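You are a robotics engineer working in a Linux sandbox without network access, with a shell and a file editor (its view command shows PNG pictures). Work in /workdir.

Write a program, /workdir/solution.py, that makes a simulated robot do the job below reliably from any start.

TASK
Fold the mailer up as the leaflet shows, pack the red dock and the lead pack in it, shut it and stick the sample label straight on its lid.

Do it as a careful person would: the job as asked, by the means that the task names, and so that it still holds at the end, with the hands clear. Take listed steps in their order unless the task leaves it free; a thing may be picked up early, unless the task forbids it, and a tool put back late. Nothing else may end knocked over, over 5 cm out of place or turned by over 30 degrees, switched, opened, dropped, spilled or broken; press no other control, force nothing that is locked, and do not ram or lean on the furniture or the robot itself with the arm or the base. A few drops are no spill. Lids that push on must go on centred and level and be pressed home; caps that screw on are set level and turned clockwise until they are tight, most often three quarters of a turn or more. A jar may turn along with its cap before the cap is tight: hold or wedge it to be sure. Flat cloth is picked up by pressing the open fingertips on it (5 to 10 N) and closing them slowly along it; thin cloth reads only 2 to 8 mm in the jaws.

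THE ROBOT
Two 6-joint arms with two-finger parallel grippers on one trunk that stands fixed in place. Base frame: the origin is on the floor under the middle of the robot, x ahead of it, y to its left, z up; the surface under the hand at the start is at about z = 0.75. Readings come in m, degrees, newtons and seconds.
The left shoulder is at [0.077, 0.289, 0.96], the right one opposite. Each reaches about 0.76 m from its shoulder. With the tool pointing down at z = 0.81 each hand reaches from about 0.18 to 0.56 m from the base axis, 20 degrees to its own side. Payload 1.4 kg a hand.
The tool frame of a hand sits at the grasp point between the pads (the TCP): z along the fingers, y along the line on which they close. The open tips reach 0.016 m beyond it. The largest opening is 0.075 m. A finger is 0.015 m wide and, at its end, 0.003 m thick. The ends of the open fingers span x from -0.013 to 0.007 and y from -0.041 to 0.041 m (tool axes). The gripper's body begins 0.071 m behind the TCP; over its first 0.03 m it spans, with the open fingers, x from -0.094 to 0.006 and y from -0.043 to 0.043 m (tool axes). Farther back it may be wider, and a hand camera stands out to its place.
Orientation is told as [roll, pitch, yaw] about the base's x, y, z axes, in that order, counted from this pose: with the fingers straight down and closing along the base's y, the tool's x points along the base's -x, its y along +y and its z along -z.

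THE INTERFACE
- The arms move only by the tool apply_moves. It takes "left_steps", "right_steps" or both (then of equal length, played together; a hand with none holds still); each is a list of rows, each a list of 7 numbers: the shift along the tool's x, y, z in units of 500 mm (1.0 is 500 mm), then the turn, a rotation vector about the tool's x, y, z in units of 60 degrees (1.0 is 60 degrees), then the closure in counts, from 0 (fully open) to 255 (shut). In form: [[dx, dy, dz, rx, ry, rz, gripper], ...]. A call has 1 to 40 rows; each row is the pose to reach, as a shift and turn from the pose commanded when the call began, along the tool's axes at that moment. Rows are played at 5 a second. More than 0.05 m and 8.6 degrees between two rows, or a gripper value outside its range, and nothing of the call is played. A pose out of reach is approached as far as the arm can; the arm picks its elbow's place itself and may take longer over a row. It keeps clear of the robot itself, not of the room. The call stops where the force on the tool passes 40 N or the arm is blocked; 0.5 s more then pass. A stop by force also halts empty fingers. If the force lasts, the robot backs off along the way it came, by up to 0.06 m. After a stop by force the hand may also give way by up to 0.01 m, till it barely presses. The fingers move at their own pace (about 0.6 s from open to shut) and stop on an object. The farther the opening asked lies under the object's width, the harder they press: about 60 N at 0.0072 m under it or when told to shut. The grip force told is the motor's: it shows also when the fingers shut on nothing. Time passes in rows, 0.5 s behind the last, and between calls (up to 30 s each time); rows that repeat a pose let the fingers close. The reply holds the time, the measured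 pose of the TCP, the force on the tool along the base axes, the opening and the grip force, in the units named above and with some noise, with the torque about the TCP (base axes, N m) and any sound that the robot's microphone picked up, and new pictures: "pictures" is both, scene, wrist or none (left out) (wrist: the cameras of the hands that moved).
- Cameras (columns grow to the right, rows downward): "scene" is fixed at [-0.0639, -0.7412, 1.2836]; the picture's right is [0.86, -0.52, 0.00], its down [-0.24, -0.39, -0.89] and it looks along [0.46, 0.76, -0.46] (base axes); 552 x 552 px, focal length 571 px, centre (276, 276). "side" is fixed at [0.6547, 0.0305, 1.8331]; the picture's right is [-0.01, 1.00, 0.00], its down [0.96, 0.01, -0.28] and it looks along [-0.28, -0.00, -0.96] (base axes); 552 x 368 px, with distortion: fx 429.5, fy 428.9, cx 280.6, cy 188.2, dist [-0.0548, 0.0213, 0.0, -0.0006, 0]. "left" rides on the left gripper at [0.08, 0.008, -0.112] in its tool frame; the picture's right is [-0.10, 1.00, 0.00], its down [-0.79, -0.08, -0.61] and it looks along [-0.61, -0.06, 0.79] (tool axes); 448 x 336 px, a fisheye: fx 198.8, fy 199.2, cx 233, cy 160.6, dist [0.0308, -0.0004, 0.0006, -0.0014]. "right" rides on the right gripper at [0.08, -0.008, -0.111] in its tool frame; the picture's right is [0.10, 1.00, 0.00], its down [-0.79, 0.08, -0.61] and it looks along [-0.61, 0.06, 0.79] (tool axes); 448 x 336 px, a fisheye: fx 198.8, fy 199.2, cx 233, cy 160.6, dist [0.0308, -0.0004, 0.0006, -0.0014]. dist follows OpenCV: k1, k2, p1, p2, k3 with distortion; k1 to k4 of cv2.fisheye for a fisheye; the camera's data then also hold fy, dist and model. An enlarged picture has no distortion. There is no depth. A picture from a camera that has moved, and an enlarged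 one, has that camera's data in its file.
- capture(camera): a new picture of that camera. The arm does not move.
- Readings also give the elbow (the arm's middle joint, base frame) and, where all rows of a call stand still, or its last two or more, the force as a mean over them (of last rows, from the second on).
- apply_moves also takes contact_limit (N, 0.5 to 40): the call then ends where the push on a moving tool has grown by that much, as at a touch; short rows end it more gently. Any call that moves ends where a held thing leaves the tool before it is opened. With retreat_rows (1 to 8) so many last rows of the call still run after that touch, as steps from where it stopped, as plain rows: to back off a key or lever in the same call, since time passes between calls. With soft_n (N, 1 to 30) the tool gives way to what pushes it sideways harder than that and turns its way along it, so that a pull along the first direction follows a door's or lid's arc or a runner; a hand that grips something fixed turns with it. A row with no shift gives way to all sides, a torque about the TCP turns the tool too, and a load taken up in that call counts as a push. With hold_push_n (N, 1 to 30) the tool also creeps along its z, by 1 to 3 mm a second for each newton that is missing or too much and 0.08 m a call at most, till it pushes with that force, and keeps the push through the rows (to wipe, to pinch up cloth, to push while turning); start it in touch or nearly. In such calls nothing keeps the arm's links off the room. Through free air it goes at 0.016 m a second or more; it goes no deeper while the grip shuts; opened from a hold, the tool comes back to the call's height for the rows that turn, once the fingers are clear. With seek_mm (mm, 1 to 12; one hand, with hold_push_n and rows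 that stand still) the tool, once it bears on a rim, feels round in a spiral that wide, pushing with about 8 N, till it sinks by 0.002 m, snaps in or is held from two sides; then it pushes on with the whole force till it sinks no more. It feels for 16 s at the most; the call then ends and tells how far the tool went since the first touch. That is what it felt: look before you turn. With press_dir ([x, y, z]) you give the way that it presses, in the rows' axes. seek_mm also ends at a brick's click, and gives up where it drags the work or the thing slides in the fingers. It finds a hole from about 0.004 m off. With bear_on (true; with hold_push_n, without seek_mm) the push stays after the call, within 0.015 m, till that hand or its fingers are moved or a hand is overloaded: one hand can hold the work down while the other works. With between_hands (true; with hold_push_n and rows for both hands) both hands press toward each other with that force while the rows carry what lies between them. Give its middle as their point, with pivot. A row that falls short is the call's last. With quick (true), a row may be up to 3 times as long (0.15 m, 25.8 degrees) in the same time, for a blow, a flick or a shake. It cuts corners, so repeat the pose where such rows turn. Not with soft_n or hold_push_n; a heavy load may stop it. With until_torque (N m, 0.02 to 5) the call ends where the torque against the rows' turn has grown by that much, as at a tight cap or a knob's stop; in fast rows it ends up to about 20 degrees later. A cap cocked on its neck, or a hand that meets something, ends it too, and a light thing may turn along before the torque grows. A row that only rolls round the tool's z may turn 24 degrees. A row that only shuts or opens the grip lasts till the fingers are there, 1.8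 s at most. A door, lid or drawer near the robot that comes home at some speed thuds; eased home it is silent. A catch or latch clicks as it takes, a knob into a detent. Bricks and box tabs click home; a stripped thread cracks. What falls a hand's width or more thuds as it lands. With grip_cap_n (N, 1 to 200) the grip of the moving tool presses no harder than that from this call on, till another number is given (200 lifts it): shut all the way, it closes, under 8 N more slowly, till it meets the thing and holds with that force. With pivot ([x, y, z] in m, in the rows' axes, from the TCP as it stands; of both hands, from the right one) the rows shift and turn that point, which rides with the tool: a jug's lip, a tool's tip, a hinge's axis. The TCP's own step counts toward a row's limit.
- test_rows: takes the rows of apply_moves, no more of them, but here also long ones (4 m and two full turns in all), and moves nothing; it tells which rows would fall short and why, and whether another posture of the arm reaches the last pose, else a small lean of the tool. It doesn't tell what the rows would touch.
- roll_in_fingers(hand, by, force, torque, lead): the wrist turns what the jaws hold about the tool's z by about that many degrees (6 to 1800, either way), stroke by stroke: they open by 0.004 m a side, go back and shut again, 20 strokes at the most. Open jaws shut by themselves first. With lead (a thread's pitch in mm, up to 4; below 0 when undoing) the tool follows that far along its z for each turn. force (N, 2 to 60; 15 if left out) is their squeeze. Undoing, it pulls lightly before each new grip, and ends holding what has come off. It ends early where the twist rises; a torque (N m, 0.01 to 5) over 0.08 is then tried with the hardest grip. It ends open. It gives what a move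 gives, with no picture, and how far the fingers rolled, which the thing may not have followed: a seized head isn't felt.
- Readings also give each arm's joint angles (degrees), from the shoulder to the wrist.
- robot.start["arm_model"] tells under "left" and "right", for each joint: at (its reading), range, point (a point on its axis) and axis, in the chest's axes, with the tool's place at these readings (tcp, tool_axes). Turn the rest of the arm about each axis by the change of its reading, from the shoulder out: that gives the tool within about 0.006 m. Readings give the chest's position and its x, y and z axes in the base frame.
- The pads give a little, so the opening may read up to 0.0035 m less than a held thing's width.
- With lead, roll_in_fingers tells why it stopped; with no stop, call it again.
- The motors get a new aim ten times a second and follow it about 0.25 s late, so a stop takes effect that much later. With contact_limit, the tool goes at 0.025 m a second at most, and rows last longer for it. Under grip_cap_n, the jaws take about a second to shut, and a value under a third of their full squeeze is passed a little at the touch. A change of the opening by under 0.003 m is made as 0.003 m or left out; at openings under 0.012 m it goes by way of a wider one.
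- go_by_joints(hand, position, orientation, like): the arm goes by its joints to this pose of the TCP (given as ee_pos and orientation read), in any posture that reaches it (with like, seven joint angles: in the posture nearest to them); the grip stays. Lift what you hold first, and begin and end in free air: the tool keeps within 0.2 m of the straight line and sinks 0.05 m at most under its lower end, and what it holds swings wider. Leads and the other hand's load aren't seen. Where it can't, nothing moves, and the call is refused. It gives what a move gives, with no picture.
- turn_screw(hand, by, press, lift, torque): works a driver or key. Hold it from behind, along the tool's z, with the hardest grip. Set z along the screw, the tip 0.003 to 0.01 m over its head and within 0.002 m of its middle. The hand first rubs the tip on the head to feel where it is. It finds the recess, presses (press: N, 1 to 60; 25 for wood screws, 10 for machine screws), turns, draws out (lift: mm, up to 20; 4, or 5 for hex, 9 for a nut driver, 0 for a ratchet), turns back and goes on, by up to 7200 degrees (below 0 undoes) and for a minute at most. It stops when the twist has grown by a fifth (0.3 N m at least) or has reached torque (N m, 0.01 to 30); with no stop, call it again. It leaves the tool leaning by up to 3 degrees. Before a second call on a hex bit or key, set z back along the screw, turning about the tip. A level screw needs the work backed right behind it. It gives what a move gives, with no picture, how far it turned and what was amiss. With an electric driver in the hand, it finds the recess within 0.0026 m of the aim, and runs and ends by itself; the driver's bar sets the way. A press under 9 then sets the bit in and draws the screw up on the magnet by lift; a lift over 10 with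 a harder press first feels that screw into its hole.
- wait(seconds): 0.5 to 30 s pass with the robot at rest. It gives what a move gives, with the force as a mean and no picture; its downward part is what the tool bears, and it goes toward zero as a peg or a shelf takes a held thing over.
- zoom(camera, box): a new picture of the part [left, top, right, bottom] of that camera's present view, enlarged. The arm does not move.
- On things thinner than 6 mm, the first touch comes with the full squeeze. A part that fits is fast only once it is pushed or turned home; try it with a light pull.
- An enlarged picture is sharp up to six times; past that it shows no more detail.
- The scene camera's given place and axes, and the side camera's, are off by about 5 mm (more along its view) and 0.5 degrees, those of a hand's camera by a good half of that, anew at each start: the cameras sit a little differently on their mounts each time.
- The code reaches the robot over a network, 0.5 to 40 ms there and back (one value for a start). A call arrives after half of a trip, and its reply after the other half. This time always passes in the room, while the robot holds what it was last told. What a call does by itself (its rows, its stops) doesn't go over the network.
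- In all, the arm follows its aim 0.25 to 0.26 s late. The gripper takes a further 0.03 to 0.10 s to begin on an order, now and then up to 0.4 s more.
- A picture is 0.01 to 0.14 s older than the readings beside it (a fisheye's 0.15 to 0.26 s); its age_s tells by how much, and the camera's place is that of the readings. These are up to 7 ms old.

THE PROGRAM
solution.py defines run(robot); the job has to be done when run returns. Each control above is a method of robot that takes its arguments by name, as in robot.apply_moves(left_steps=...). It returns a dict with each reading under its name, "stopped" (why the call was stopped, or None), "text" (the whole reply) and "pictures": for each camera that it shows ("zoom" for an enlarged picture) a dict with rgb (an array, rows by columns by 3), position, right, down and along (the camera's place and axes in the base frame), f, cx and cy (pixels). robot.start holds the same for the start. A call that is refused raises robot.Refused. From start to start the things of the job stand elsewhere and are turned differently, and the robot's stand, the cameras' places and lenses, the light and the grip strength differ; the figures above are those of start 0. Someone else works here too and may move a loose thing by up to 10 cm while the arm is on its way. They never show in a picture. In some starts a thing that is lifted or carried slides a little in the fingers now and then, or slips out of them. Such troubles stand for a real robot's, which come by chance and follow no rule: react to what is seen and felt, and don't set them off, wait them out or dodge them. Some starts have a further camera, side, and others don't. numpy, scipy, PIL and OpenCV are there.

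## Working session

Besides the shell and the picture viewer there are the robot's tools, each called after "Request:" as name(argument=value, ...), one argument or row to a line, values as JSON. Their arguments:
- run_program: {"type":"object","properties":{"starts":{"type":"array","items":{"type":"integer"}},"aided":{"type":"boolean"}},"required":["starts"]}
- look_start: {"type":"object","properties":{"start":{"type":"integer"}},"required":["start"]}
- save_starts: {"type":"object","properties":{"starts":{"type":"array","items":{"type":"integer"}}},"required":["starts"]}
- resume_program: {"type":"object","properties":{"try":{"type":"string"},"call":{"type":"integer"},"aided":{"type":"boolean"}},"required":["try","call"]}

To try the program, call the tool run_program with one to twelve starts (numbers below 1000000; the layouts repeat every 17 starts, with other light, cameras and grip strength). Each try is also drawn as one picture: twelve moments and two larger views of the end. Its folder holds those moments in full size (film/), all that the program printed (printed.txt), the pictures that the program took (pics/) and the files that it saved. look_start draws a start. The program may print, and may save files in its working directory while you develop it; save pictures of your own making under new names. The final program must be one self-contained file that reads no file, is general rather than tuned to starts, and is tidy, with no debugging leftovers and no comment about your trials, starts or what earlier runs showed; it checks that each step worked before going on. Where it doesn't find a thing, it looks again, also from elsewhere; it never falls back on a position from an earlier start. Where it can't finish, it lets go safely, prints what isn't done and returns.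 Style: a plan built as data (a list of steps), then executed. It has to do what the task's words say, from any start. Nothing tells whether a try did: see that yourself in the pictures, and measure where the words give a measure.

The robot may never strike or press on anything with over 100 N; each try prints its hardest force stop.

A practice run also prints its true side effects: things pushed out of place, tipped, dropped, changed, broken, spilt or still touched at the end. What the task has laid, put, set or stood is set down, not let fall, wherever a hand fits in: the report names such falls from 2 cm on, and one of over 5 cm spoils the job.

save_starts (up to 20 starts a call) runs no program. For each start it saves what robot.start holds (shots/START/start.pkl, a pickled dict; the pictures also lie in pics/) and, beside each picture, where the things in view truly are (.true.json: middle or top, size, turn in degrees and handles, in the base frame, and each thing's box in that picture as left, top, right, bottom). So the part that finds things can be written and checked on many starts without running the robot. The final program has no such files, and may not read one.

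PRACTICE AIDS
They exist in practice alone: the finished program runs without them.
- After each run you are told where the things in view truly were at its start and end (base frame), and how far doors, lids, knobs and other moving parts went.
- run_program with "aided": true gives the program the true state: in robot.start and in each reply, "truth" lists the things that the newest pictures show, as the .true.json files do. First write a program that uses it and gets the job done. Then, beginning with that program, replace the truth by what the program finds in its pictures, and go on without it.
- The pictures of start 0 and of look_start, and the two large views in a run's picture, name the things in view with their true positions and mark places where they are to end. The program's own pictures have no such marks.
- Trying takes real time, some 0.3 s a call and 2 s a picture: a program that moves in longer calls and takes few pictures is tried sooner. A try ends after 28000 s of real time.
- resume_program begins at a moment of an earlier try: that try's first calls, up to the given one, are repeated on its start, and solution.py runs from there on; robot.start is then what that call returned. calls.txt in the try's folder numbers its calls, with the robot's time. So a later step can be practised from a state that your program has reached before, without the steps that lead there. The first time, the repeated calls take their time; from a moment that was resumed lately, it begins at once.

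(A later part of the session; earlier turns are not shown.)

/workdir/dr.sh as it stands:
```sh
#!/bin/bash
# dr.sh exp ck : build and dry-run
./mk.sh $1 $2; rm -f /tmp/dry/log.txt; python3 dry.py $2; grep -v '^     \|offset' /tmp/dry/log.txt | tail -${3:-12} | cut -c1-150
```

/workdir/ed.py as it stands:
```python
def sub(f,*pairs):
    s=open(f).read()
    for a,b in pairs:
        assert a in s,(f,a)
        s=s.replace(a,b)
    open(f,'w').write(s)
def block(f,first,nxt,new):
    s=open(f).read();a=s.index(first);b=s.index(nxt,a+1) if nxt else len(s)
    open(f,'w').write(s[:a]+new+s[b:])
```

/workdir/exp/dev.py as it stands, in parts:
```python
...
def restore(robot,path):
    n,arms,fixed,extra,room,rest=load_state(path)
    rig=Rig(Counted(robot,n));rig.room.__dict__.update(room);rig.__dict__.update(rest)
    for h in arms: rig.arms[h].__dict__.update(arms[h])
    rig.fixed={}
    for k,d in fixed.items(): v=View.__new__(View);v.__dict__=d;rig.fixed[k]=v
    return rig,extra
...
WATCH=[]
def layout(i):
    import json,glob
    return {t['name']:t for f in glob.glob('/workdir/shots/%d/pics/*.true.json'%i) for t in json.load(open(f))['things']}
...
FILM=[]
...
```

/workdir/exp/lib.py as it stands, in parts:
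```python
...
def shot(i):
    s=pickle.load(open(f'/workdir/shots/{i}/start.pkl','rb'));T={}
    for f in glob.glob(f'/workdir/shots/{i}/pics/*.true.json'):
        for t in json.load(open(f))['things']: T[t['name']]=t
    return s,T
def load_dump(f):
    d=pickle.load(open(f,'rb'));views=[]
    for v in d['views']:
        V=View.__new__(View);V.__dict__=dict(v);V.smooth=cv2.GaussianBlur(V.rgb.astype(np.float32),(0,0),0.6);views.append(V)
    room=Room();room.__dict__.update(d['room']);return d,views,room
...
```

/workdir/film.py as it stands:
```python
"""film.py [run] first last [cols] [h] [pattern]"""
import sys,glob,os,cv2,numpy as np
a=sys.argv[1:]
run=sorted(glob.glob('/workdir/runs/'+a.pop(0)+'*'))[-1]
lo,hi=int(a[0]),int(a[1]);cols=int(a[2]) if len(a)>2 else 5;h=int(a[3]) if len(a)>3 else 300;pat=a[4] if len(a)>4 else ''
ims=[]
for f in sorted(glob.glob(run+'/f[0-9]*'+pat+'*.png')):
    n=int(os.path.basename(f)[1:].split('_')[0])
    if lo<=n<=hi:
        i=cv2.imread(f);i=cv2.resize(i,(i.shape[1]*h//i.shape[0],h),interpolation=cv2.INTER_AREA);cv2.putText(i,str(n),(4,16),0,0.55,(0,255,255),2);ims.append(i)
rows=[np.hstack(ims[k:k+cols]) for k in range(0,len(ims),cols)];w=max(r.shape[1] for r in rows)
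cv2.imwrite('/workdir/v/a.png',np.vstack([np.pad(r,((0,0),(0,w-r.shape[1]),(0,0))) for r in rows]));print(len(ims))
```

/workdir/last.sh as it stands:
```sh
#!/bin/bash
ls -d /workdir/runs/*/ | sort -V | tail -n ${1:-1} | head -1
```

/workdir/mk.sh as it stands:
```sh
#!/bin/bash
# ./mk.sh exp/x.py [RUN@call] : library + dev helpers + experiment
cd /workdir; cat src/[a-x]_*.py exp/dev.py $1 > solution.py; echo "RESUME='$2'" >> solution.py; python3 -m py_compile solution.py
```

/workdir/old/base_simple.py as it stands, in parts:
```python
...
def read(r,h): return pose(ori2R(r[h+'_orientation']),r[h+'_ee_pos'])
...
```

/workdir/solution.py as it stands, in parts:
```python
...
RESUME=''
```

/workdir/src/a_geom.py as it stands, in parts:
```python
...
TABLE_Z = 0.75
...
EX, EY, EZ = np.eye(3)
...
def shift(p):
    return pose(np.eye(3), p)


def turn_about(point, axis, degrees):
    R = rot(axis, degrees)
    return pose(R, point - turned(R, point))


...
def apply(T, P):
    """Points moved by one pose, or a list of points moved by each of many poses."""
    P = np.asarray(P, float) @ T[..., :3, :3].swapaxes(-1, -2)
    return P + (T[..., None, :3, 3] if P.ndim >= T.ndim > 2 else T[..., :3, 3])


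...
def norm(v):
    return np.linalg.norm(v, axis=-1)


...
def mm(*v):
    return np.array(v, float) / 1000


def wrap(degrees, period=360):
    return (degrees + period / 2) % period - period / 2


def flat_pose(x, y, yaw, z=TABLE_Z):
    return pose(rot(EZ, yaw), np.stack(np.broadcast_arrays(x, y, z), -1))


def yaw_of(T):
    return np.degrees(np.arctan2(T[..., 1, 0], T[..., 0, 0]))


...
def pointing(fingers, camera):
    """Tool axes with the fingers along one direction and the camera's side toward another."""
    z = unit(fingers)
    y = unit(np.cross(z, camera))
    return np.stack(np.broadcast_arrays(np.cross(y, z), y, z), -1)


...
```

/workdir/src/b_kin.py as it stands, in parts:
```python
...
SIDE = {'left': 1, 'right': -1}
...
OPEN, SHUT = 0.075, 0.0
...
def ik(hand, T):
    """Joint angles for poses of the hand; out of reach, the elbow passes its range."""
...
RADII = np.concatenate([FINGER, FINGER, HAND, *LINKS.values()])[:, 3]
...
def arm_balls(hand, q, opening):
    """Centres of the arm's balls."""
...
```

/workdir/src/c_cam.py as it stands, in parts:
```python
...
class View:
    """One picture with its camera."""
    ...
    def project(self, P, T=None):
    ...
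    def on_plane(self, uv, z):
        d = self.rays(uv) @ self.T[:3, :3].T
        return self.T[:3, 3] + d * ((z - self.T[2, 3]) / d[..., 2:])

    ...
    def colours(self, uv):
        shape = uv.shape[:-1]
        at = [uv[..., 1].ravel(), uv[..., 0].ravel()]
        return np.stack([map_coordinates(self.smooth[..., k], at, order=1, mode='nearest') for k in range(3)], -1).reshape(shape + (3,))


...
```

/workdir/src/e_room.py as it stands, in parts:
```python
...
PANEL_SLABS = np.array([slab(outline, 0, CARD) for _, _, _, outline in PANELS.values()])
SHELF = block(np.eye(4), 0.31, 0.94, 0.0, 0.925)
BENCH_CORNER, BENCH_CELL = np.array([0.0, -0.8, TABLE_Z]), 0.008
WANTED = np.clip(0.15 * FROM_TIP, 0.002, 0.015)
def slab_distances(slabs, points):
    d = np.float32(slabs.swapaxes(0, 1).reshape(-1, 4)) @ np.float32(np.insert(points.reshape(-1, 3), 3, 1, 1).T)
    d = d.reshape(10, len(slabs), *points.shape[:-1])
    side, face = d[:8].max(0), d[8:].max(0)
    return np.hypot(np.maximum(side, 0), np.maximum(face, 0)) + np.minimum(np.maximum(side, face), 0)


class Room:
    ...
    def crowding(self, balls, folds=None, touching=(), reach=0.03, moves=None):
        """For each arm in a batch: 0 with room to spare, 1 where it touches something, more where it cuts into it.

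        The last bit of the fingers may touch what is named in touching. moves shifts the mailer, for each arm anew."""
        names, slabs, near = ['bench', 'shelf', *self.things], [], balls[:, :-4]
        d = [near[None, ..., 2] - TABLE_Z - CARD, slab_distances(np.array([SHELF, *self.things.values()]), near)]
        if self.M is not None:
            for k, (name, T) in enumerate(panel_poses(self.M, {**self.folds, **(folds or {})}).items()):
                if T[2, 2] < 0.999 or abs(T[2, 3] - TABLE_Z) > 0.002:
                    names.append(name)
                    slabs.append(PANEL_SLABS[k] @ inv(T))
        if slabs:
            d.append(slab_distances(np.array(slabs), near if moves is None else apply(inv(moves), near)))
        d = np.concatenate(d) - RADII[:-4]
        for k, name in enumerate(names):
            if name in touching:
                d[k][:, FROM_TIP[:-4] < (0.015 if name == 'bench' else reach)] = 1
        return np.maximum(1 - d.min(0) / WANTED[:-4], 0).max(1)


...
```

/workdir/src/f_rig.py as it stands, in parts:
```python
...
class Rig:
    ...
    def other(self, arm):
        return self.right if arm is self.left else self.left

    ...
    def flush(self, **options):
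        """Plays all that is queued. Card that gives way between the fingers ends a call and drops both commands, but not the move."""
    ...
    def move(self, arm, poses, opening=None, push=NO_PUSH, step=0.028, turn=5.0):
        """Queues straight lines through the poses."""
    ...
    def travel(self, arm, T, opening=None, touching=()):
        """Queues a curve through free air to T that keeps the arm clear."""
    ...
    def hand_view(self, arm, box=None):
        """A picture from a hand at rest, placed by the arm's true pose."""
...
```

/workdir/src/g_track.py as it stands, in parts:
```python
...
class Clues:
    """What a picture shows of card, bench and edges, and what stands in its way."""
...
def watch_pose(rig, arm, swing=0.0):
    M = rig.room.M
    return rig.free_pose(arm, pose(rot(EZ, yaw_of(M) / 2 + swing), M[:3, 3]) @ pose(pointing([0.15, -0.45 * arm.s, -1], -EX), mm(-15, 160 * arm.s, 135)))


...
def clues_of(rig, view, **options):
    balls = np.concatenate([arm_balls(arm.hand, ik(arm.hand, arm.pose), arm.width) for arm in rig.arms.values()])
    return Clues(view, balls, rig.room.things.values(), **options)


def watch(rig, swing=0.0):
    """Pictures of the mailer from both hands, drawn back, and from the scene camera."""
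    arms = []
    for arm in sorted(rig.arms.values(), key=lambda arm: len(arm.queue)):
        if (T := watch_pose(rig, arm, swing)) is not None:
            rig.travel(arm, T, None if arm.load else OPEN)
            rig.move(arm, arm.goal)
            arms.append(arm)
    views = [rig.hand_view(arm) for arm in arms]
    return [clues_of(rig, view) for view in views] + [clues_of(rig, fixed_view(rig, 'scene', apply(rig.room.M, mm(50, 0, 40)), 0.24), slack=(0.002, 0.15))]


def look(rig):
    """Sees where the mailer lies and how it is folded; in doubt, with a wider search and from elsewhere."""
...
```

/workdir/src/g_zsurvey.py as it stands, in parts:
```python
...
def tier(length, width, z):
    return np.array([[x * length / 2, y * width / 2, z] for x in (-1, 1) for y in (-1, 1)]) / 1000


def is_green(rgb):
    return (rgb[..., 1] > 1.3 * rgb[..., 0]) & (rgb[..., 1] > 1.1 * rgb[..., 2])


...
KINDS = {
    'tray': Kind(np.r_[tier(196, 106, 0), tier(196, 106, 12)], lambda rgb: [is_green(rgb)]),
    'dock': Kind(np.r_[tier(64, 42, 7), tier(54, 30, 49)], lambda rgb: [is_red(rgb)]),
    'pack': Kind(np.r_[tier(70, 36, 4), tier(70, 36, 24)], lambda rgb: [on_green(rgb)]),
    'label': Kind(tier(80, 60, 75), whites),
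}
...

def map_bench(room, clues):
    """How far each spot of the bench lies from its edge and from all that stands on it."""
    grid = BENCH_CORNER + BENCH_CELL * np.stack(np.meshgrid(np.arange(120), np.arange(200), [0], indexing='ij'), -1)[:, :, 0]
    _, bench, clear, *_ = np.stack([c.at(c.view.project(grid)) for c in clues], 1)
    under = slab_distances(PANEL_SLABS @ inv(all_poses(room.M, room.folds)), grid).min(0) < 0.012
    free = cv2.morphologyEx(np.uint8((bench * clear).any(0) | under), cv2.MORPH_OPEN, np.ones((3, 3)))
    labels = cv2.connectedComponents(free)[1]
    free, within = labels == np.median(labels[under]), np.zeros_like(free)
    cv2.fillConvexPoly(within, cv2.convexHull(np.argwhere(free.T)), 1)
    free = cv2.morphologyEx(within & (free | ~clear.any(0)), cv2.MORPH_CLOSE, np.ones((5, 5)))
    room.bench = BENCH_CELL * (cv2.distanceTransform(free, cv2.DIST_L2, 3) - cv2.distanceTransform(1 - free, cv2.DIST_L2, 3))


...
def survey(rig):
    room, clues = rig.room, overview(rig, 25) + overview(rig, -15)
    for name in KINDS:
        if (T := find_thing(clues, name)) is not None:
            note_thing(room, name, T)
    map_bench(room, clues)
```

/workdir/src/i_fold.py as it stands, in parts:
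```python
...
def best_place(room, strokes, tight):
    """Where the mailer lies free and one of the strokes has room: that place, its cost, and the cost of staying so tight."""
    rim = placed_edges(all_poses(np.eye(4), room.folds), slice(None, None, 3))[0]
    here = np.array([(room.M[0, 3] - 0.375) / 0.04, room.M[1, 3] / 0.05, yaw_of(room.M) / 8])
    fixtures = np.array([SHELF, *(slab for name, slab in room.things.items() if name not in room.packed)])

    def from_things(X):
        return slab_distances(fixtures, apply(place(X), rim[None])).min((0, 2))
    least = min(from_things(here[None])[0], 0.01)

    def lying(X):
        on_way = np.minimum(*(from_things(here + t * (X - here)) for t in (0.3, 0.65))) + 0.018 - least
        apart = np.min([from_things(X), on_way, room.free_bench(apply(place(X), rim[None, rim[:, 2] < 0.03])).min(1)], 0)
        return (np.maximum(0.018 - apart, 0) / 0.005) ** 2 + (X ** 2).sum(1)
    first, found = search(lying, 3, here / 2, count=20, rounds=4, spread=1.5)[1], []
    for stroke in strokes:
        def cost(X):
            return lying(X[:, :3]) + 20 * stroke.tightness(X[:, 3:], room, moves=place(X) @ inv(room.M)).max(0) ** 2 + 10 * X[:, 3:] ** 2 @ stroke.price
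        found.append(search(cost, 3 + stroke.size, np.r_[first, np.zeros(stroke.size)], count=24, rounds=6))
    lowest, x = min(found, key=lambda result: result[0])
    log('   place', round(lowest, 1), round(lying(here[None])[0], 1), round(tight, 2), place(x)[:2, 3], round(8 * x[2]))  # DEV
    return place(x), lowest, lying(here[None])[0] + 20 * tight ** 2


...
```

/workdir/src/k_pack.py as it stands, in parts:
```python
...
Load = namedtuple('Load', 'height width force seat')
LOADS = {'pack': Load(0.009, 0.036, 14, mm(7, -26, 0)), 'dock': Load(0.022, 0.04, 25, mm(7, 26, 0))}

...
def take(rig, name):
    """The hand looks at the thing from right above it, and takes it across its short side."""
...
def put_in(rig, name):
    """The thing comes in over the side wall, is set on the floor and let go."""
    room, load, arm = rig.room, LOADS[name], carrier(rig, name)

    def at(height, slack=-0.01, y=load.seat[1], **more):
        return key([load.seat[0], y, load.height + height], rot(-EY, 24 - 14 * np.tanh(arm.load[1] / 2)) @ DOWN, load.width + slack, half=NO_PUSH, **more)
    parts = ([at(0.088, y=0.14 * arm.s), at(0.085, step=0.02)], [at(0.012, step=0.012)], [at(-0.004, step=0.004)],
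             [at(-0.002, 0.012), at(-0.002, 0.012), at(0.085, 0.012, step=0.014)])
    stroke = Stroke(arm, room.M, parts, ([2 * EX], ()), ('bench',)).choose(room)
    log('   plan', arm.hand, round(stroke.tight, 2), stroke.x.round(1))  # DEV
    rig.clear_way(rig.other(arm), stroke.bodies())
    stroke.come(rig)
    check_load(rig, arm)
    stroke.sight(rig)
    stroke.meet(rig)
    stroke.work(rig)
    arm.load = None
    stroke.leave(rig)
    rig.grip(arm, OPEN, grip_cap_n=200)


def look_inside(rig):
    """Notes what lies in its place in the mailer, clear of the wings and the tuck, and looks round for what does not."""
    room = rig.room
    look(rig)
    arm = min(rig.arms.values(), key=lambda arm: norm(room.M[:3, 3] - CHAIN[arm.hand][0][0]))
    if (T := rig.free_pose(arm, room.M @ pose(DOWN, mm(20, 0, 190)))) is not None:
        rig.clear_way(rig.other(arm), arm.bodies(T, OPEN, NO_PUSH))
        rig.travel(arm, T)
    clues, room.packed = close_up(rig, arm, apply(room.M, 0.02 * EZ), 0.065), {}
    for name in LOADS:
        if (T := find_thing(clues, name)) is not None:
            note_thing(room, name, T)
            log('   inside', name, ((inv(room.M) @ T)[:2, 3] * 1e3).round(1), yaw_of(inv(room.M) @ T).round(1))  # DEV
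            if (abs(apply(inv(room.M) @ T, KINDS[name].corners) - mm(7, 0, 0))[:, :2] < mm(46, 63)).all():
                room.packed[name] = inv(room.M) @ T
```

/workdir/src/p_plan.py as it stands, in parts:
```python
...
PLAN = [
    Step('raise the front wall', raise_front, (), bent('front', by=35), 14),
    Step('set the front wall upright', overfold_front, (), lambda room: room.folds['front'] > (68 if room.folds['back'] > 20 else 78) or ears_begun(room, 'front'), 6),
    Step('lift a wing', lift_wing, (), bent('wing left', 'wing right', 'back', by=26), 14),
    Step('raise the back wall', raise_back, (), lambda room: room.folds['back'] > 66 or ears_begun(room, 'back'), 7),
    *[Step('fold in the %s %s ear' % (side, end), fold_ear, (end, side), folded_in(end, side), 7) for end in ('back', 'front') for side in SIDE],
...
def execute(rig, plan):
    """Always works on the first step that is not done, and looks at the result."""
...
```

```bash
cd /workdir && cat > /tmp/e.py <<'E'
from ed import *
block('src/g_zsurvey.py','def is_green(rgb):','def map_bench(','''def greens(rgb):
    return [(rgb[..., 1] > 1.3 * rgb[..., 0]) & (rgb[..., 1] > 1.1 * rgb[..., 2])]


def reds(rgb):
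    return [rgb[..., 0] > level * rgb[..., 1:].max(-1) + 5 for level in (1.25, 1.55, 1.9)]


def whites(rgb):
    return [(rgb.min(-1) > level) & (rgb.min(-1) > 0.72 * rgb.max(-1)) for level in (70, 100, 130, 160, 195)]


def tint(view, T, xs, ys, z):
    return view.colours(view.project(apply(T, [mm(x, y, z) for x in xs for y in ys]))).mean(0) + 1


def lacks_stripe(view, T):
    """The pack's top is white but for a deep blue end."""
    _, green, blue = tint(view, T, (-32, -18), (-9, 0, 9), 23) / tint(view, T, (-8, 20), (-12, 12), 23)
    return 0.005 * max(1.55 - blue / green, 0)


def off_feeder(view, T):
    """The label lies on a dark feeder, and the end with the bar code stands out."""
    bars, gap_in_text, feeder = (tint(view, T, xs, range(-16, 17, 2), 75).sum() for xs in ((-23, -20, -17), (17, 20, 23), (52, 60, 68)))
    return 0.001 * (bars > gap_in_text) + (feeder > 0.5 * gap_in_text)


# The corners of each thing, and the looks that it may have: an outline in some colours, and what speaks against it.
SHAPES = {'tray': np.r_[tier(196, 106, 0), tier(196, 106, 12)], 'pack': np.r_[tier(70, 36, 3), tier(70, 36, 23)],
          'dock': np.r_[tier(60, 40, 9), tier(55, 30, 43)[:2], tier(55, 29, 52)[2:]], 'label': tier(80, 60, 75)}
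LOOKS = {'tray': [(SHAPES['tray'], greens, lambda *_: -0.002)], 'dock': [(SHAPES['dock'], reds, lambda *_: -0.001)],
         'pack': [(tier(49, 36, 23) + mm(10.5, 0, 0), whites, lacks_stripe), (tier(70, 36, 22), whites, lambda *_: 0.0018)],
         'label': [(SHAPES['label'], whites, off_feeder)], 'stuck label': [(tier(80, 60, 66), whites, lambda *_: 0)]}


def outlines(mask):
    mask = cv2.morphologyEx(cv2.morphologyEx(np.uint8(mask), cv2.MORPH_CLOSE, np.ones((3, 3))), cv2.MORPH_OPEN, np.ones((3, 3)))
    return [c[:, 0] for c in cv2.findContours(mask, cv2.RETR_EXTERNAL, cv2.CHAIN_APPROX_NONE)[0] if len(c) > 40]


def fit_outline(view, outline, corners):
    """The place of a convex thing that would show that outline, and the misfit (m)."""
    eye, rays = view.T[:3, 3], view.rays(outline[::len(outline) // 80 + 1]) @ view.T[:3, :3].T
    middle = view.on_plane(outline.mean(0), TABLE_Z + corners[:, 2].mean())
    if not (-0.1 < middle[0] < 0.85 and abs(middle[1]) < 0.8) or rays[:, 2].max() > -0.15:
        return None, 1.0
    across, distance = pointing(middle - eye, view.T[:3, 0]), norm(middle - eye)

    def flat(rays):
        rays = rays @ across
        return distance * rays[:, :2] / rays[:, 2:]

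    def placed(x):
        return flat_pose(*x) @ shift(-corners.mean(0) * [1, 1, 0])

    def hull(x):
        return ConvexHull(flat(apply(placed(x), corners) - eye))

    def misfit(x):
        sides = hull(x).equations
        return (seen @ sides[:, :2].T + sides[:, 2]).max(1) + 0.5 * distance / view.f[0]
    seen = flat(rays)
    if not 0.6 < cv2.contourArea(np.float32(1000 * seen)) / 1e6 / hull([*middle[:2], 45]).volume < 1.6:
        return None, 1.0
    firsts = sorted(([*middle[:2], yaw] for yaw in range(-180, 180, 24)), key=lambda x: np.minimum(abs(misfit(x)), 0.008).mean())
    fit = min((least_squares(misfit, x, x_scale=[1, 1, 1500], loss='cauchy', f_scale=0.001, max_nfev=12) for x in firsts[:3]), key=lambda fit: fit.cost)
    return placed(fit.x), np.minimum(abs(fit.fun), 0.005).mean()


def find_thing(clues, name):
    """Where the pictures show a thing best, or None."""
    found = [(0.0045, None)]
    for c in clues:
        for corners, masks, doubt in LOOKS[name]:
            for outline in (outline for mask in masks(c.view.smooth) for outline in outlines(mask & (c.maps[..., 2] > 0))):
                T, misfit = fit_outline(c.view, outline, corners)
                if T is not None:
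                    found += [(misfit + norm(T[:3, 3] - c.view.T[:3, 3]) / c.view.f[0] + doubt(c.view, place), place)
                              for place in (T, T @ turn_about(corners.mean(0), EZ, 180))]
    log('   find', name, round(min(f[0] for f in found) * 1e3, 1))  # DEV
    return min(found, key=lambda f: f[0])[1]


def note_thing(room, name, T):
    room.places[name] = T
    length, width, height = SHAPES[name].max(0)
    room.things[name] = block(T, 2 * length + 0.004, 2 * width + 0.004, 0, height + 0.003)
    if name == 'label':
        room.things['feeder'] = block(T @ shift(mm(43, 0, 0)), 0.118, 0.12, 0, 0.075)


''')
sub('src/g_zsurvey.py',("for name in KINDS:","for name in SHAPES:"))
sub('src/k_pack.py',("KINDS[name].corners","SHAPES[name]"))
E
python3 /tmp/e.py; cat > exp/t_find.py <<'E'
exec(open('/workdir/exp/lib.py').read())
L=[]
def log(*a): L.append(a[-1])
def show(c,names,TT=None):
    s=''
    for n in names:
        T=find_thing(c,n)
        if T is None: s+=' %s:-'%n;continue
        if TT:
            t=TT[{'dock':'red dock','pack':'lead pack','label':'sample label','tray':'sample tray'}[n]];s+=' %s:%.1f (%.0f %.0f %.0f)'%(n,L[-1],*((T[:2,3]-t['centre'][:2])*1e3),wrap(yaw_of(T)-t['yaw']-90,360 if n=='label' else 180))
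        else: s+=' %s:%.1f (%.0f %.0f %.1f)'%(n,L[-1],*(T[:2,3]*1e3),yaw_of(T))
    return s
t0=time.time()
if len(sys.argv)>1:
  for f in sorted(glob.glob('/workdir/runs/%s.pkl'%sys.argv[1])):
    d,views,room=load_dump(f);i=int(f.split('start')[1].split('/')[0])
    print(f[14:],show([Clues(V,d['balls'],[]) for V in views],['pack','dock','label'],layout(i%17)))
else:
  for i in range(17):
    s,T=shot(i);print(i,show([Clues(View(v),[],[]) for k,v in s['pictures'].items() if k!='side'],['pack','dock','label']+['tray']*('sample tray' in T),T))
print(time.time()-t0)
E
cd /tmp; python3 /workdir/exp/t_find.py '064_*/close_*' & python3 /workdir/exp/t_find.py > /tmp/o2; wait; cat /tmp/o2
```

```text
064_start35/close_042.pkl  pack:0.7 (-6 -11 -0) dock:0.7 (-8 -12 1) label:-
064_start35/close_057.pkl  pack:- dock:-0.0 (-11 -13 0) label:-
064_start35/close_069.pkl  pack:0.7 (122 321 -47) dock:- label:-
064_start35/close_072.pkl  pack:- dock:- label:2.1 (10 -14 -1)
064_start35/close_075.pkl  pack:- dock:- label:2.6 (10 -12 -0)
064_start37/close_042.pkl  pack:0.9 (-18 -3 0) dock:0.2 (-20 -11 0) label:-
064_start37/close_054.pkl  pack:- dock:0.1 (-18 -6 -1) label:-
064_start37/close_072.pkl  pack:1.8 (-71 348 -71) dock:0.2 (-99 312 -78) label:-
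064_start37/close_075.pkl  pack:- dock:2.6 (-112 325 -81) label:2.0 (-3 -9 -2)
064_start39/close_042.pkl  pack:0.8 (10 -5 -0) dock:- label:-
064_start39/close_055.pkl  pack:- dock:0.1 (6 -3 2) label:-
064_start39/close_068.pkl  pack:0.8 (-113 201 -68) dock:- label:-
064_start39/close_071.pkl  pack:- dock:- label:1.2 (13 -5 -1)
064_start41/close_046.pkl  pack:0.7 (-12 -2 -1) dock:0.7 (-14 -1 -0) label:-
064_start41/close_053.pkl  pack:- dock:0.1 (-14 3 -1) label:-
064_start41/close_065.pkl  pack:- dock:- label:-
064_start44/close_042.pkl  pack:1.1 (-6 -4 -1) dock:0.5 (-8 -4 -4) label:-
064_start44/close_055.pkl  pack:4.3 (-186 -146 82) dock:0.0 (-10 -1 -1) label:-
064_start46/close_046.pkl  pack:0.8 (-1 -18 -1) dock:- label:4.1 (352 -767 51)
064_start46/close_060.pkl  pack:- dock:0.3 (-7 -17 -2) label:-
064_start46/close_069.pkl  pack:3.2 (-68 229 -4) dock:- label:-
064_start46/close_072.pkl  pack:- dock:- label:0.9 (17 -5 -1)
33.66536808013916
0  pack:1.8 (-2 9 -0) dock:1.2 (-2 8 -0) label:3.3 (-4 22 3) tray:1.2 (-0 8 -0)
1  pack:1.5 (4 1 -1) dock:0.7 (2 -0 -1) label:2.9 (8 1 4) tray:0.6 (3 1 -0)
2  pack:2.2 (-10 -21 1) dock:0.7 (-11 -20 4) label:2.6 (-26 -60 1) tray:1.8 (-6 -8 5)
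3  pack:1.3 (-2 4 -1) dock:0.8 (-2 2 1) label:2.7 (3 7 1)
4  pack:2.4 (-17 -1 -0) dock:0.9 (-16 -0 0) label:- tray:-
5  pack:- dock:3.3 (-27 -4 -33) label:2.7 (6 -5 0)
6  pack:1.1 (-1 1 1) dock:0.6 (-2 -1 2) label:2.5 (-6 -5 -0) tray:0.5 (-1 0 1)
7  pack:2.9 (4 -0 -0) dock:0.5 (5 -4 -2) label:2.9 (7 14 3) tray:-
8  pack:1.7 (-2 5 -1) dock:0.9 (-2 4 1) label:2.9 (-10 -6 1)
9  pack:1.4 (-3 -2 -0) dock:0.9 (-4 -4 -1) label:2.6 (-1 -11 1) tray:2.1 (-15 -11 -1)
10  pack:2.8 (-7 0 1) dock:1.0 (-6 -2 2) label:3.5 (-10 1 -1)
11  pack:2.3 (7 -19 -1) dock:0.9 (7 -20 -0) label:3.0 (10 5 -3) tray:1.6 (-4 8 0)
12  pack:2.3 (-4 0 -0) dock:0.8 (-4 -3 -1) label:3.1 (-6 9 -0)
13  pack:1.8 (3 7 -0) dock:0.8 (1 5 -0) label:3.1 (1 18 2) tray:-
14  pack:1.2 (-4 9 -0) dock:0.9 (-3 9 4) label:2.6 (-8 15 1)
15  pack:2.4 (-2 -2 0) dock:1.1 (-5 -5 1) label:2.7 (-21 -23 180)
16  pack:- dock:1.5 (-2 -12 -0) label:3.8 (-7 -6 -0)
53.10532236099243
```

```bash
cd /workdir && sed -i 's/found = \[(0.0045, None)\]/found = [(0.0038, None)]/' src/g_zsurvey.py; grep -h "robot's body" runs/06[0-4]*/log.txt | cut -c1-220; cat > /tmp/n2.py <<'E'
exec(open('/workdir/exp/lib.py').read())
class R: start=shot(3)[0];Refused=Exception
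for p,h in(('064_start44@65','right'),('064_start44@69','left'),('062_start25@50','right')):
    rig,_=restore(R,p);a=rig.arms[h]
    for nm,q in(('read',a.q),('cmd',a.command),('true aim',ik(h,a.goal))):
        b=arm_balls(h,q,a.width);d=slab_distances(SHELF[None],b)[0]-RADII;j=d[:-4].argmin()
        o=rig.other(a);bo=arm_balls(o.hand,o.q,o.width);dd=(norm(b[:,None]-bo)-RADII-RADII[:,None]).min()
        print(p,nm,np.degrees(q).round(),j,(b[j]*1e3).round(),round(d[j]*1e3),'other',round(dd*1e3))
E
python3 /tmp/n2.py; head -20 runs/062_start25/log.txt | cut -c1-200; grep -rn "trunk_gap" --include=*.py . | grep -v runs/ | head -3
```

```text
   ! 22 right hand out of reach, approached as far as the arm can: row 7 (row 7: the arm would meet the robot's body; short by 0.003 m and 1.0 degrees)
   ! 32 right hand out of reach, approached as far as the arm can: row 5 (row 5: the arm would meet the robot's body; short by 0.009 m and 2.0 degrees)
   ! 50 right hand out of reach, approached as far as the arm can: row 7 (row 7: the arm would meet the robot's body; short by 0.011 m and 1.0 degrees)
   ! 65 right hand out of reach, approached as far as the arm can: row 8 (row 8: the arm would meet the robot's body; short by 0.004 m and 0.0 degrees)
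   ! 69 left hand out of reach, approached as far as the arm can: row 6 (row 6: the arm would meet the robot's body; short by 0.009 m and 3.0 degrees)
064_start44@65 read [65. 43. 86. 27. 99. 33.] 40 [169.  73. 880.] -7 other 37
064_start44@65 cmd [ 65.  46.  87.  24. 100.  33.] 40 [166.  73. 854.] -10 other 39
064_start44@65 true aim [ 65.  46.  87.  26. 101.  36.] 40 [164.  73. 858.] -12 other 41
064_start44@69 read [-15. -17. 137.  53.  67.   5.] 10 [221. 337. 940.] 55 other 244
064_start44@69 cmd [-16. -20. 142.  50.  63.   1.] 18 [214. 343. 943.] 48 other 241
064_start44@69 true aim [-15. -21. 142.  50.  66.   2.] 18 [209. 341. 941.] 42 other 242
062_start25@50 read [-16. -16. 138.  50.  66.   1.] 40 [ 138. -300. 1002.] 56 other 162
062_start25@50 cmd [-17. -20. 141.  51.  64.  -1.] 37 [ 213. -346.  945.] 47 other 168
062_start25@50 true aim [-16. -20. 142.  52.  65.  -3.] 37 [ 206. -347.  941.] 39 other 168
cal 12 2 1.4791111621637927
fixed True
fixed True
   find tray 2.2
   find dock 4.1
   find pack 2.2
   find label 4.5
## raise the front wall
   plan left 2 1.98 [-1.5 -0.3  0.  -0.4  2.6] 0.15 [ 0.8  0.1  0.4 -0.3 -0. ]
why left [-1.5 -0.3  0.  -0.4  2.6]
  key 0 room 1.4 ball18@[-143.   93.  119.] strain 1.7 [ 56.  15. 137.  13.  77. 128.] other 0.0
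  key 1 room 1.6 ball10@[-137.   70.   70.] strain 1.9 [ 58.  24. 137.   5.  78. 130.] other 0.0
  key 2 room 1.6 ball10@[-137.   70.   62.] strain 1.9 [ 58.  26. 137.   3.  78. 130.] other 0.0
  key 3 room 1.0 ball40@[-99.   9. 158.] strain 1.9 [ 57.  26. 135.   4.  78. 129.] other 0.0
  key 4 room 1.0 ball40@[-99.   9. 164.] strain 1.9 [ 57.  25. 135.   6.  78. 129.] other 0.0
  key 5 room 0.9 ball40@[-98.   9. 172.] strain 2.0 [ 56.  24. 134.   8.  78. 129.] other 0.0
  key 6 room 0.8 ball40@[-96.   9. 180.] strain 2.0 [ 56.  22. 134.  10.  78. 128.] other 0.0
  key 7 room 0.4 ball18@[-125.   79.  106.] strain 1.9 [ 56.  21. 133.  11.  77. 127.] other 0.0
  key 8 room 1.9 ball10@[-141.   70.   63.] strain 1.9 [ 58.  25. 137.   2.  77. 130.] other 0.0
  key 9 room 1.8 ball10@[-143.   81.   95.] strain 1.8 [ 56.  17. 138.  10.  77. 128.] other 0.0
./old/src1/e_rig.py:120:                room = min(ball_gap(*balls), *map(trunk_gap, balls))
./old/src1/e_rig.py:122:                    raise Trouble('no room for the arms (%.0f mm, row %d, led %d, trunk %s)' % (1000 * room, k, led, np.round(list(map(trunk_gap, balls)), 3)))
./old/src1/b_kin.py:111:def trunk_gap(balls):
```

```bash
cd /workdir && cat > /tmp/e.py <<'E'
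from ed import *
sub('src/e_room.py',("SHELF = block(np.eye(4), 0.31, 0.94, 0.0, 0.925)\n","""BODY = {'trunk': block(np.eye(4), 0.31, 0.94, 0.0, 0.925),
        **{hand + ' shoulder': block(shift([0.06, 0.3 * s, 0]), 0.11, 0.1, 0.9, 1.03) for hand, s in SIDE.items()}}
"""),("['bench', 'shelf', *self.things]","['bench', *BODY, *self.things]"),("np.array([SHELF, *self.things.values()])","np.array([*BODY.values(), *self.things.values()])"))
sub('src/i_fold.py',("np.array([SHELF, *(slab","np.array([BODY['trunk'], *(slab"))
block('src/g_track.py','    arms = []\n    for arm in sorted(rig.arms.values(), key=lambda arm: len(arm.queue)):','    return [clues_of(rig, view) for view in views] + [clues_of(rig, fixed_view','''    for arm in sorted(rig.arms.values(), key=lambda arm: len(arm.queue)):
        with contextlib.suppress(Trouble):
            if (T := watch_pose(rig, arm, swing)) is not None:
                rig.travel(arm, T, None if arm.load else OPEN)
            rig.move(arm, arm.goal)
    with contextlib.suppress(Trouble):
        rig.flush()
    views = [rig.hand_view(arm) for arm in rig.arms.values()]
''')
E
python3 /tmp/e.py; cat > exp/k2.py <<'E'
def main(robot):
    rig,X=restore(robot,RESUME)
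    WATCH[:]=['lid','tuck','wing left','wing right']
    FILM[:]=['scene']
    if not rig.room.packed:
        for name in LOADS:
            log('##',name)
            take(rig,name);put_in(rig,name)
        look_inside(rig)
        look(rig)
    FILM[:]=['scene','left','right']
    execute(rig,[s._replace(tries=1) for s in PLAN[-1:]])
E
./dr.sh exp/k2.py 063_start19@520 30
```

```text
dry ok, t=69 
## pack
   plan right 0.0 [0. 0.]
   close [0. 0.] 0.0
   plan right 0.97 [-2.5]
## dock
   plan right 0.0 [0. 0.]
   close [0. 0.] 0.0
   plan right 0.92 [2.3]
== @537 t39 q0.00/0 back=90 BEL=90 BER=90 front=89 FEL=90 FER=90 IL=90 IR=90 lid=-60 OL=92 OR=90 TL=90 TR=90 tuck=82 WL=97 WR=98 M 383 2 -1
   inside pack [ -57.8 -400.4] -62.1
   inside dock [  -7.8 -473.4] -52.9
== @542 t42 q0.00/0 back=90 BEL=90 BER=90 front=89 FEL=90 FER=90 IL=90 IR=90 lid=-60 OL=92 OR=90 TL=90 TR=90 tuck=82 WL=97 WR=98 M 383 2 -1
## shut the lid
   plan right 0.03 [ 0.4 -0.1]
== @605 t69 q0.00/0 back=90 BEL=90 BER=90 front=89 FEL=90 FER=90 IL=90 IR=90 lid=90 OL=92 OR=90 TL=90 TR=90 tuck=90 WL=97 WR=98 M 383 2 -1
```

```bash
cd /workdir && sed -i 's/mm(7, -26, 0)/mm(7, -24, 0)/; s/at(-0.002, 0.012), at(-0.002, 0.012), at(0.085, 0.012, step=0.014)/at(-0.002, 0.009), at(-0.002, 0.009), at(0.085, 0.009, step=0.014)/; s/(\[2 \* EX\], ())/([1 * EX], ())/' src/k_pack.py && ./mk.sh exp/k2.py 063_start19@520
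```

```text
(no output)
```

Request:
resume_program(
  try="063_start19",
  call=520,
  aided=true,
)

```text
start 19: the program ran to its end; ended at 901 s after 108 calls; force stops 0; side effects: sample box right dust is still touched; picture: runs/065_start19/film.png
truly, at the start (base frame, m): mailer middle [0.443, -0.196, 0.751], turned -73.0 degrees; red dock middle [0.367, -0.479, 0.778], turned 34.0 degrees; mailer inside top [0.447, -0.195, 0.752], turned -73.0 degrees; lead pack middle [0.319, -0.399, 0.764], turned 28.0 degrees; sample label middle [0.545, 0.19, 0.825], turned -109.0 degrees; mailer left front ear middle [0.336, -0.124, 0.751], turned to -0.0 degrees (shut 90.0, open 0.0); mailer left inner wall middle [0.391, -0.023, 0.751], turned to -0.0 degrees (shut 90.0, open 0.0); mailer left wall top middle [0.401, -0.055, 0.751], turned to -0.0 degrees (shut 90.0, open 0.0); sample tray middle [0.344, -0.44, 0.756], turned 31.0 degrees; mailer right front ear middle [0.395, -0.316, 0.751], turned to -0.0 degrees (shut 90.0, open 0.0); mailer front wall middle [0.364, -0.22, 0.751], turned to 0.0 degrees (shut 90.0, open 0.0); mailer left outer wall middle [0.411, -0.088, 0.751], turned to -0.0 degrees (shut 90.0, open 0.0); mailer right outer wall middle [0.476, -0.305, 0.751], turned to -0.0 degrees (shut 90.0, open 0.0); mailer left back ear middle [0.492, -0.076, 0.751], turned to 0.0 degrees (shut 90.0, open 0.0); mailer right wall top middle [0.486, -0.337, 0.751], turned to -0.0 degrees (shut 90.0, open 0.0); mailer right inner wall middle [0.496, -0.369, 0.751], turned to -0.0 degrees (shut 90.0, open 0.0)
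truly, at the end (base frame, m): mailer middle [0.349, -0.078, 0.751], turned -120.0 degrees; red dock middle [0.344, -0.051, 0.776], turned 60.0 degrees; mailer inside top [0.352, -0.08, 0.752], turned -120.0 degrees; lead pack middle [0.323, -0.092, 0.762], turned 60.0 degrees; sample label middle [0.545, 0.19, 0.825], turned -109.0 degrees; mailer right lid wing middle [0.375, -0.196, 0.859], turned to 47.2 degrees (shut 90.0, open 0.0); mailer tuck flap middle [0.451, -0.137, 0.899], turned to 81.4 degrees (shut 90.0, open 0.0); mailer lid middle [0.428, -0.124, 0.844], turned to -53.9 degrees (shut 90.0, open 0.0); mailer right wall top middle [0.309, -0.146, 0.815], turned to 90.9 degrees (shut 90.0, open 0.0); mailer right inner wall middle [0.311, -0.144, 0.784], turned to 88.5 degrees (shut 90.0, open 0.0); mailer right outer wall middle [0.308, -0.148, 0.783], turned to 89.6 degrees (shut 90.0, open 0.0); mailer back wall middle [0.393, -0.104, 0.783], turned to 89.9 degrees (shut 90.0, open 0.0); mailer left lid wing middle [0.453, -0.054, 0.864], turned to 88.3 degrees (shut 90.0, open 0.0); mailer front wall middle [0.304, -0.052, 0.783], turned to 89.4 degrees (shut 90.0, open 0.0); mailer left wall top middle [0.388, -0.01, 0.815], turned to 90.2 degrees (shut 90.0, open 0.0); mailer left back ear middle [0.413, -0.024, 0.781], turned to 89.5 degrees (shut 90.0, open 0.0)
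truly, parts that move: mailer left front ear turns from 90 (shut) to 0 (open) degrees: -0 at the start, -0 to 89.5 on the way, 89.5 at the end; mailer left inner wall turns from 90 (shut) to 0 (open) degrees: -0 at the start, -0 to 89.2 on the way, 89.2 at the end; mailer left wall top turns from 90 (shut) to 0 (open) degrees: -0 at the start, -0 to 90.4 on the way, 90.2 at the end; mailer right front ear turns from 90 (shut) to 0 (open) degrees: -0 at the start, -0 to 89.5 on the way, 89.5 at the end; mailer front wall turns from 90 (shut) to 0 (open) degrees: 0 at the start, 0 to 90 on the way, 89.4 at the end; mailer left outer wall turns from 90 (shut) to 0 (open) degrees: -0 at the start, -0 to 89.6 on the way, 89.6 at the end; mailer right outer wall turns from 90 (shut) to 0 (open) degrees: -0 at the start, -0 to 89.6 on the way, 89.6 at the end; mailer left back ear turns from 90 (shut) to 0 (open) degrees: 0 at the start, 0 to 89.5 on the way, 89.5 at the end
```

```bash
cd /workdir; cat $(./last.sh)/log.txt | cut -c1-170
```

```text
## pack
   plan right 0.0 [0. 0.]
   find pack 0.7
   close [0.8 0.5] 0.9
   load 35.2 12.3
   plan right 0.98 [-2.]
   load 35.2 11.9
   near 0.78 [-1.6  0.1  0. ] [-0.1 -0.4  0.5]
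     3 @533 [-0.  1. -3.] []  [] -60/82/97/95 w 35 26
## dock
   plan right 0.0 [0. 0.]
   find dock 0.2
   close [ 2.4 -2.2] -3.3
   load 41.2 22.8
   plan right 1.04 [1.8]
   load 41.2 23.0
   near 0.76 [-1.9  1.1 -0.1] [-1.  -0.   0.1]
     3 @548 [ 1.  1. -2.] []  [] -59/82/94/89 w 41 30
== @555 t856 q0.71/1 back=90 BEL=90 BER=90 front=90 FEL=90 FER=90 IL=90 IR=90 lid=-60 OL=93(90) OR=90 TL=90 TR=90 tuck=82 WL=88 WR=92(89) M 380 3 -1
   find pack 2.8
   inside pack [  2.7 -13.7] -0.2
   find dock -0.1
   inside dock [ 3. 36.] 2.7
== @563 t864 q0.75/1 back=90 BEL=90 BER=90 front=90 FEL=90 FER=90 IL=90 IR=90 lid=-60 OL=92(90) OR=90 TL=90 TR=90 tuck=82 WL=88 WR=92(89) M 380 0 -1
## shut the lid
   plan right 0.0 [ 0.3 -0. ]
   near 0.72 [-4.1  0.9 -0.1] [-0.6  0.1  0.8]
     2 @567 [ 1.  8. 11.] [] -56/125 [-57, 108] -56/125/88/89 w 19 19
     3 @571 [-0.  3. 10.] [] -47/119 [-45, 104] -47/119/88/89 w 22 24
     4 @575 [-0.  2.  9.] [] -31/123 [-25, 110] -31/123/88/89 w 36 36
     5 @579 [-1.  1.  8.] [] -24/122 [-8, 113] -24/122/88/89 w 39 39
     6 @583 [0. 2. 6.] [] -20/131 [8, 114] -20/131/88/89 w 36 36
     7 @587 [ 6.  4. 11.] [] -39/84 [24, 116] -39/84/88/89 w 36 36
     8 @591 [ 8.  6. 11.] [] -39/84 [38, 119] -39/84/88/89 w 36 37
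     9 @595 [ 8.  6. 10.] [] -39/84 [50, 120] -39/84/88/89 w 39 38
     10 @599 [ 8.  5. 10.] [] -39/84 [58, 118] -39/84/88/89 w 42 41
     11 @603 [3. 5. 5.] [] -40/84 [65, 112] -40/84/88/89 w 46 46
     12 @607 [3. 6. 1.] [0.] -41/84 [73, 102] -41/84/88/89 w 62 62
     13 @611 [ 8.  7. 11.] [0.2] -41/84 [82, 96] -41/84/88/89 w 59 60
     14 @615 [5. 7. 6.] [] -42/84 [90, 90] -42/84/88/89 w 56 55
     15 @619 [7. 7. 9.] [] -42/84 [90, 90] -42/84/88/89 w 56 55
== @628 t901 q0.53/2 back=87(90) BEL=90 BER=90 front=95(89) FEL=90 FER=90 IL=90 IR=90 lid=93(-54) OL=97(90?) OR=95(90) TL=90 TR=90 tuck=74(81) WL=74(88) WR=79(47) M 343 -
```

```bash
cd /workdir && python3 film.py 065 530 592 7 270
```

```text
22
```

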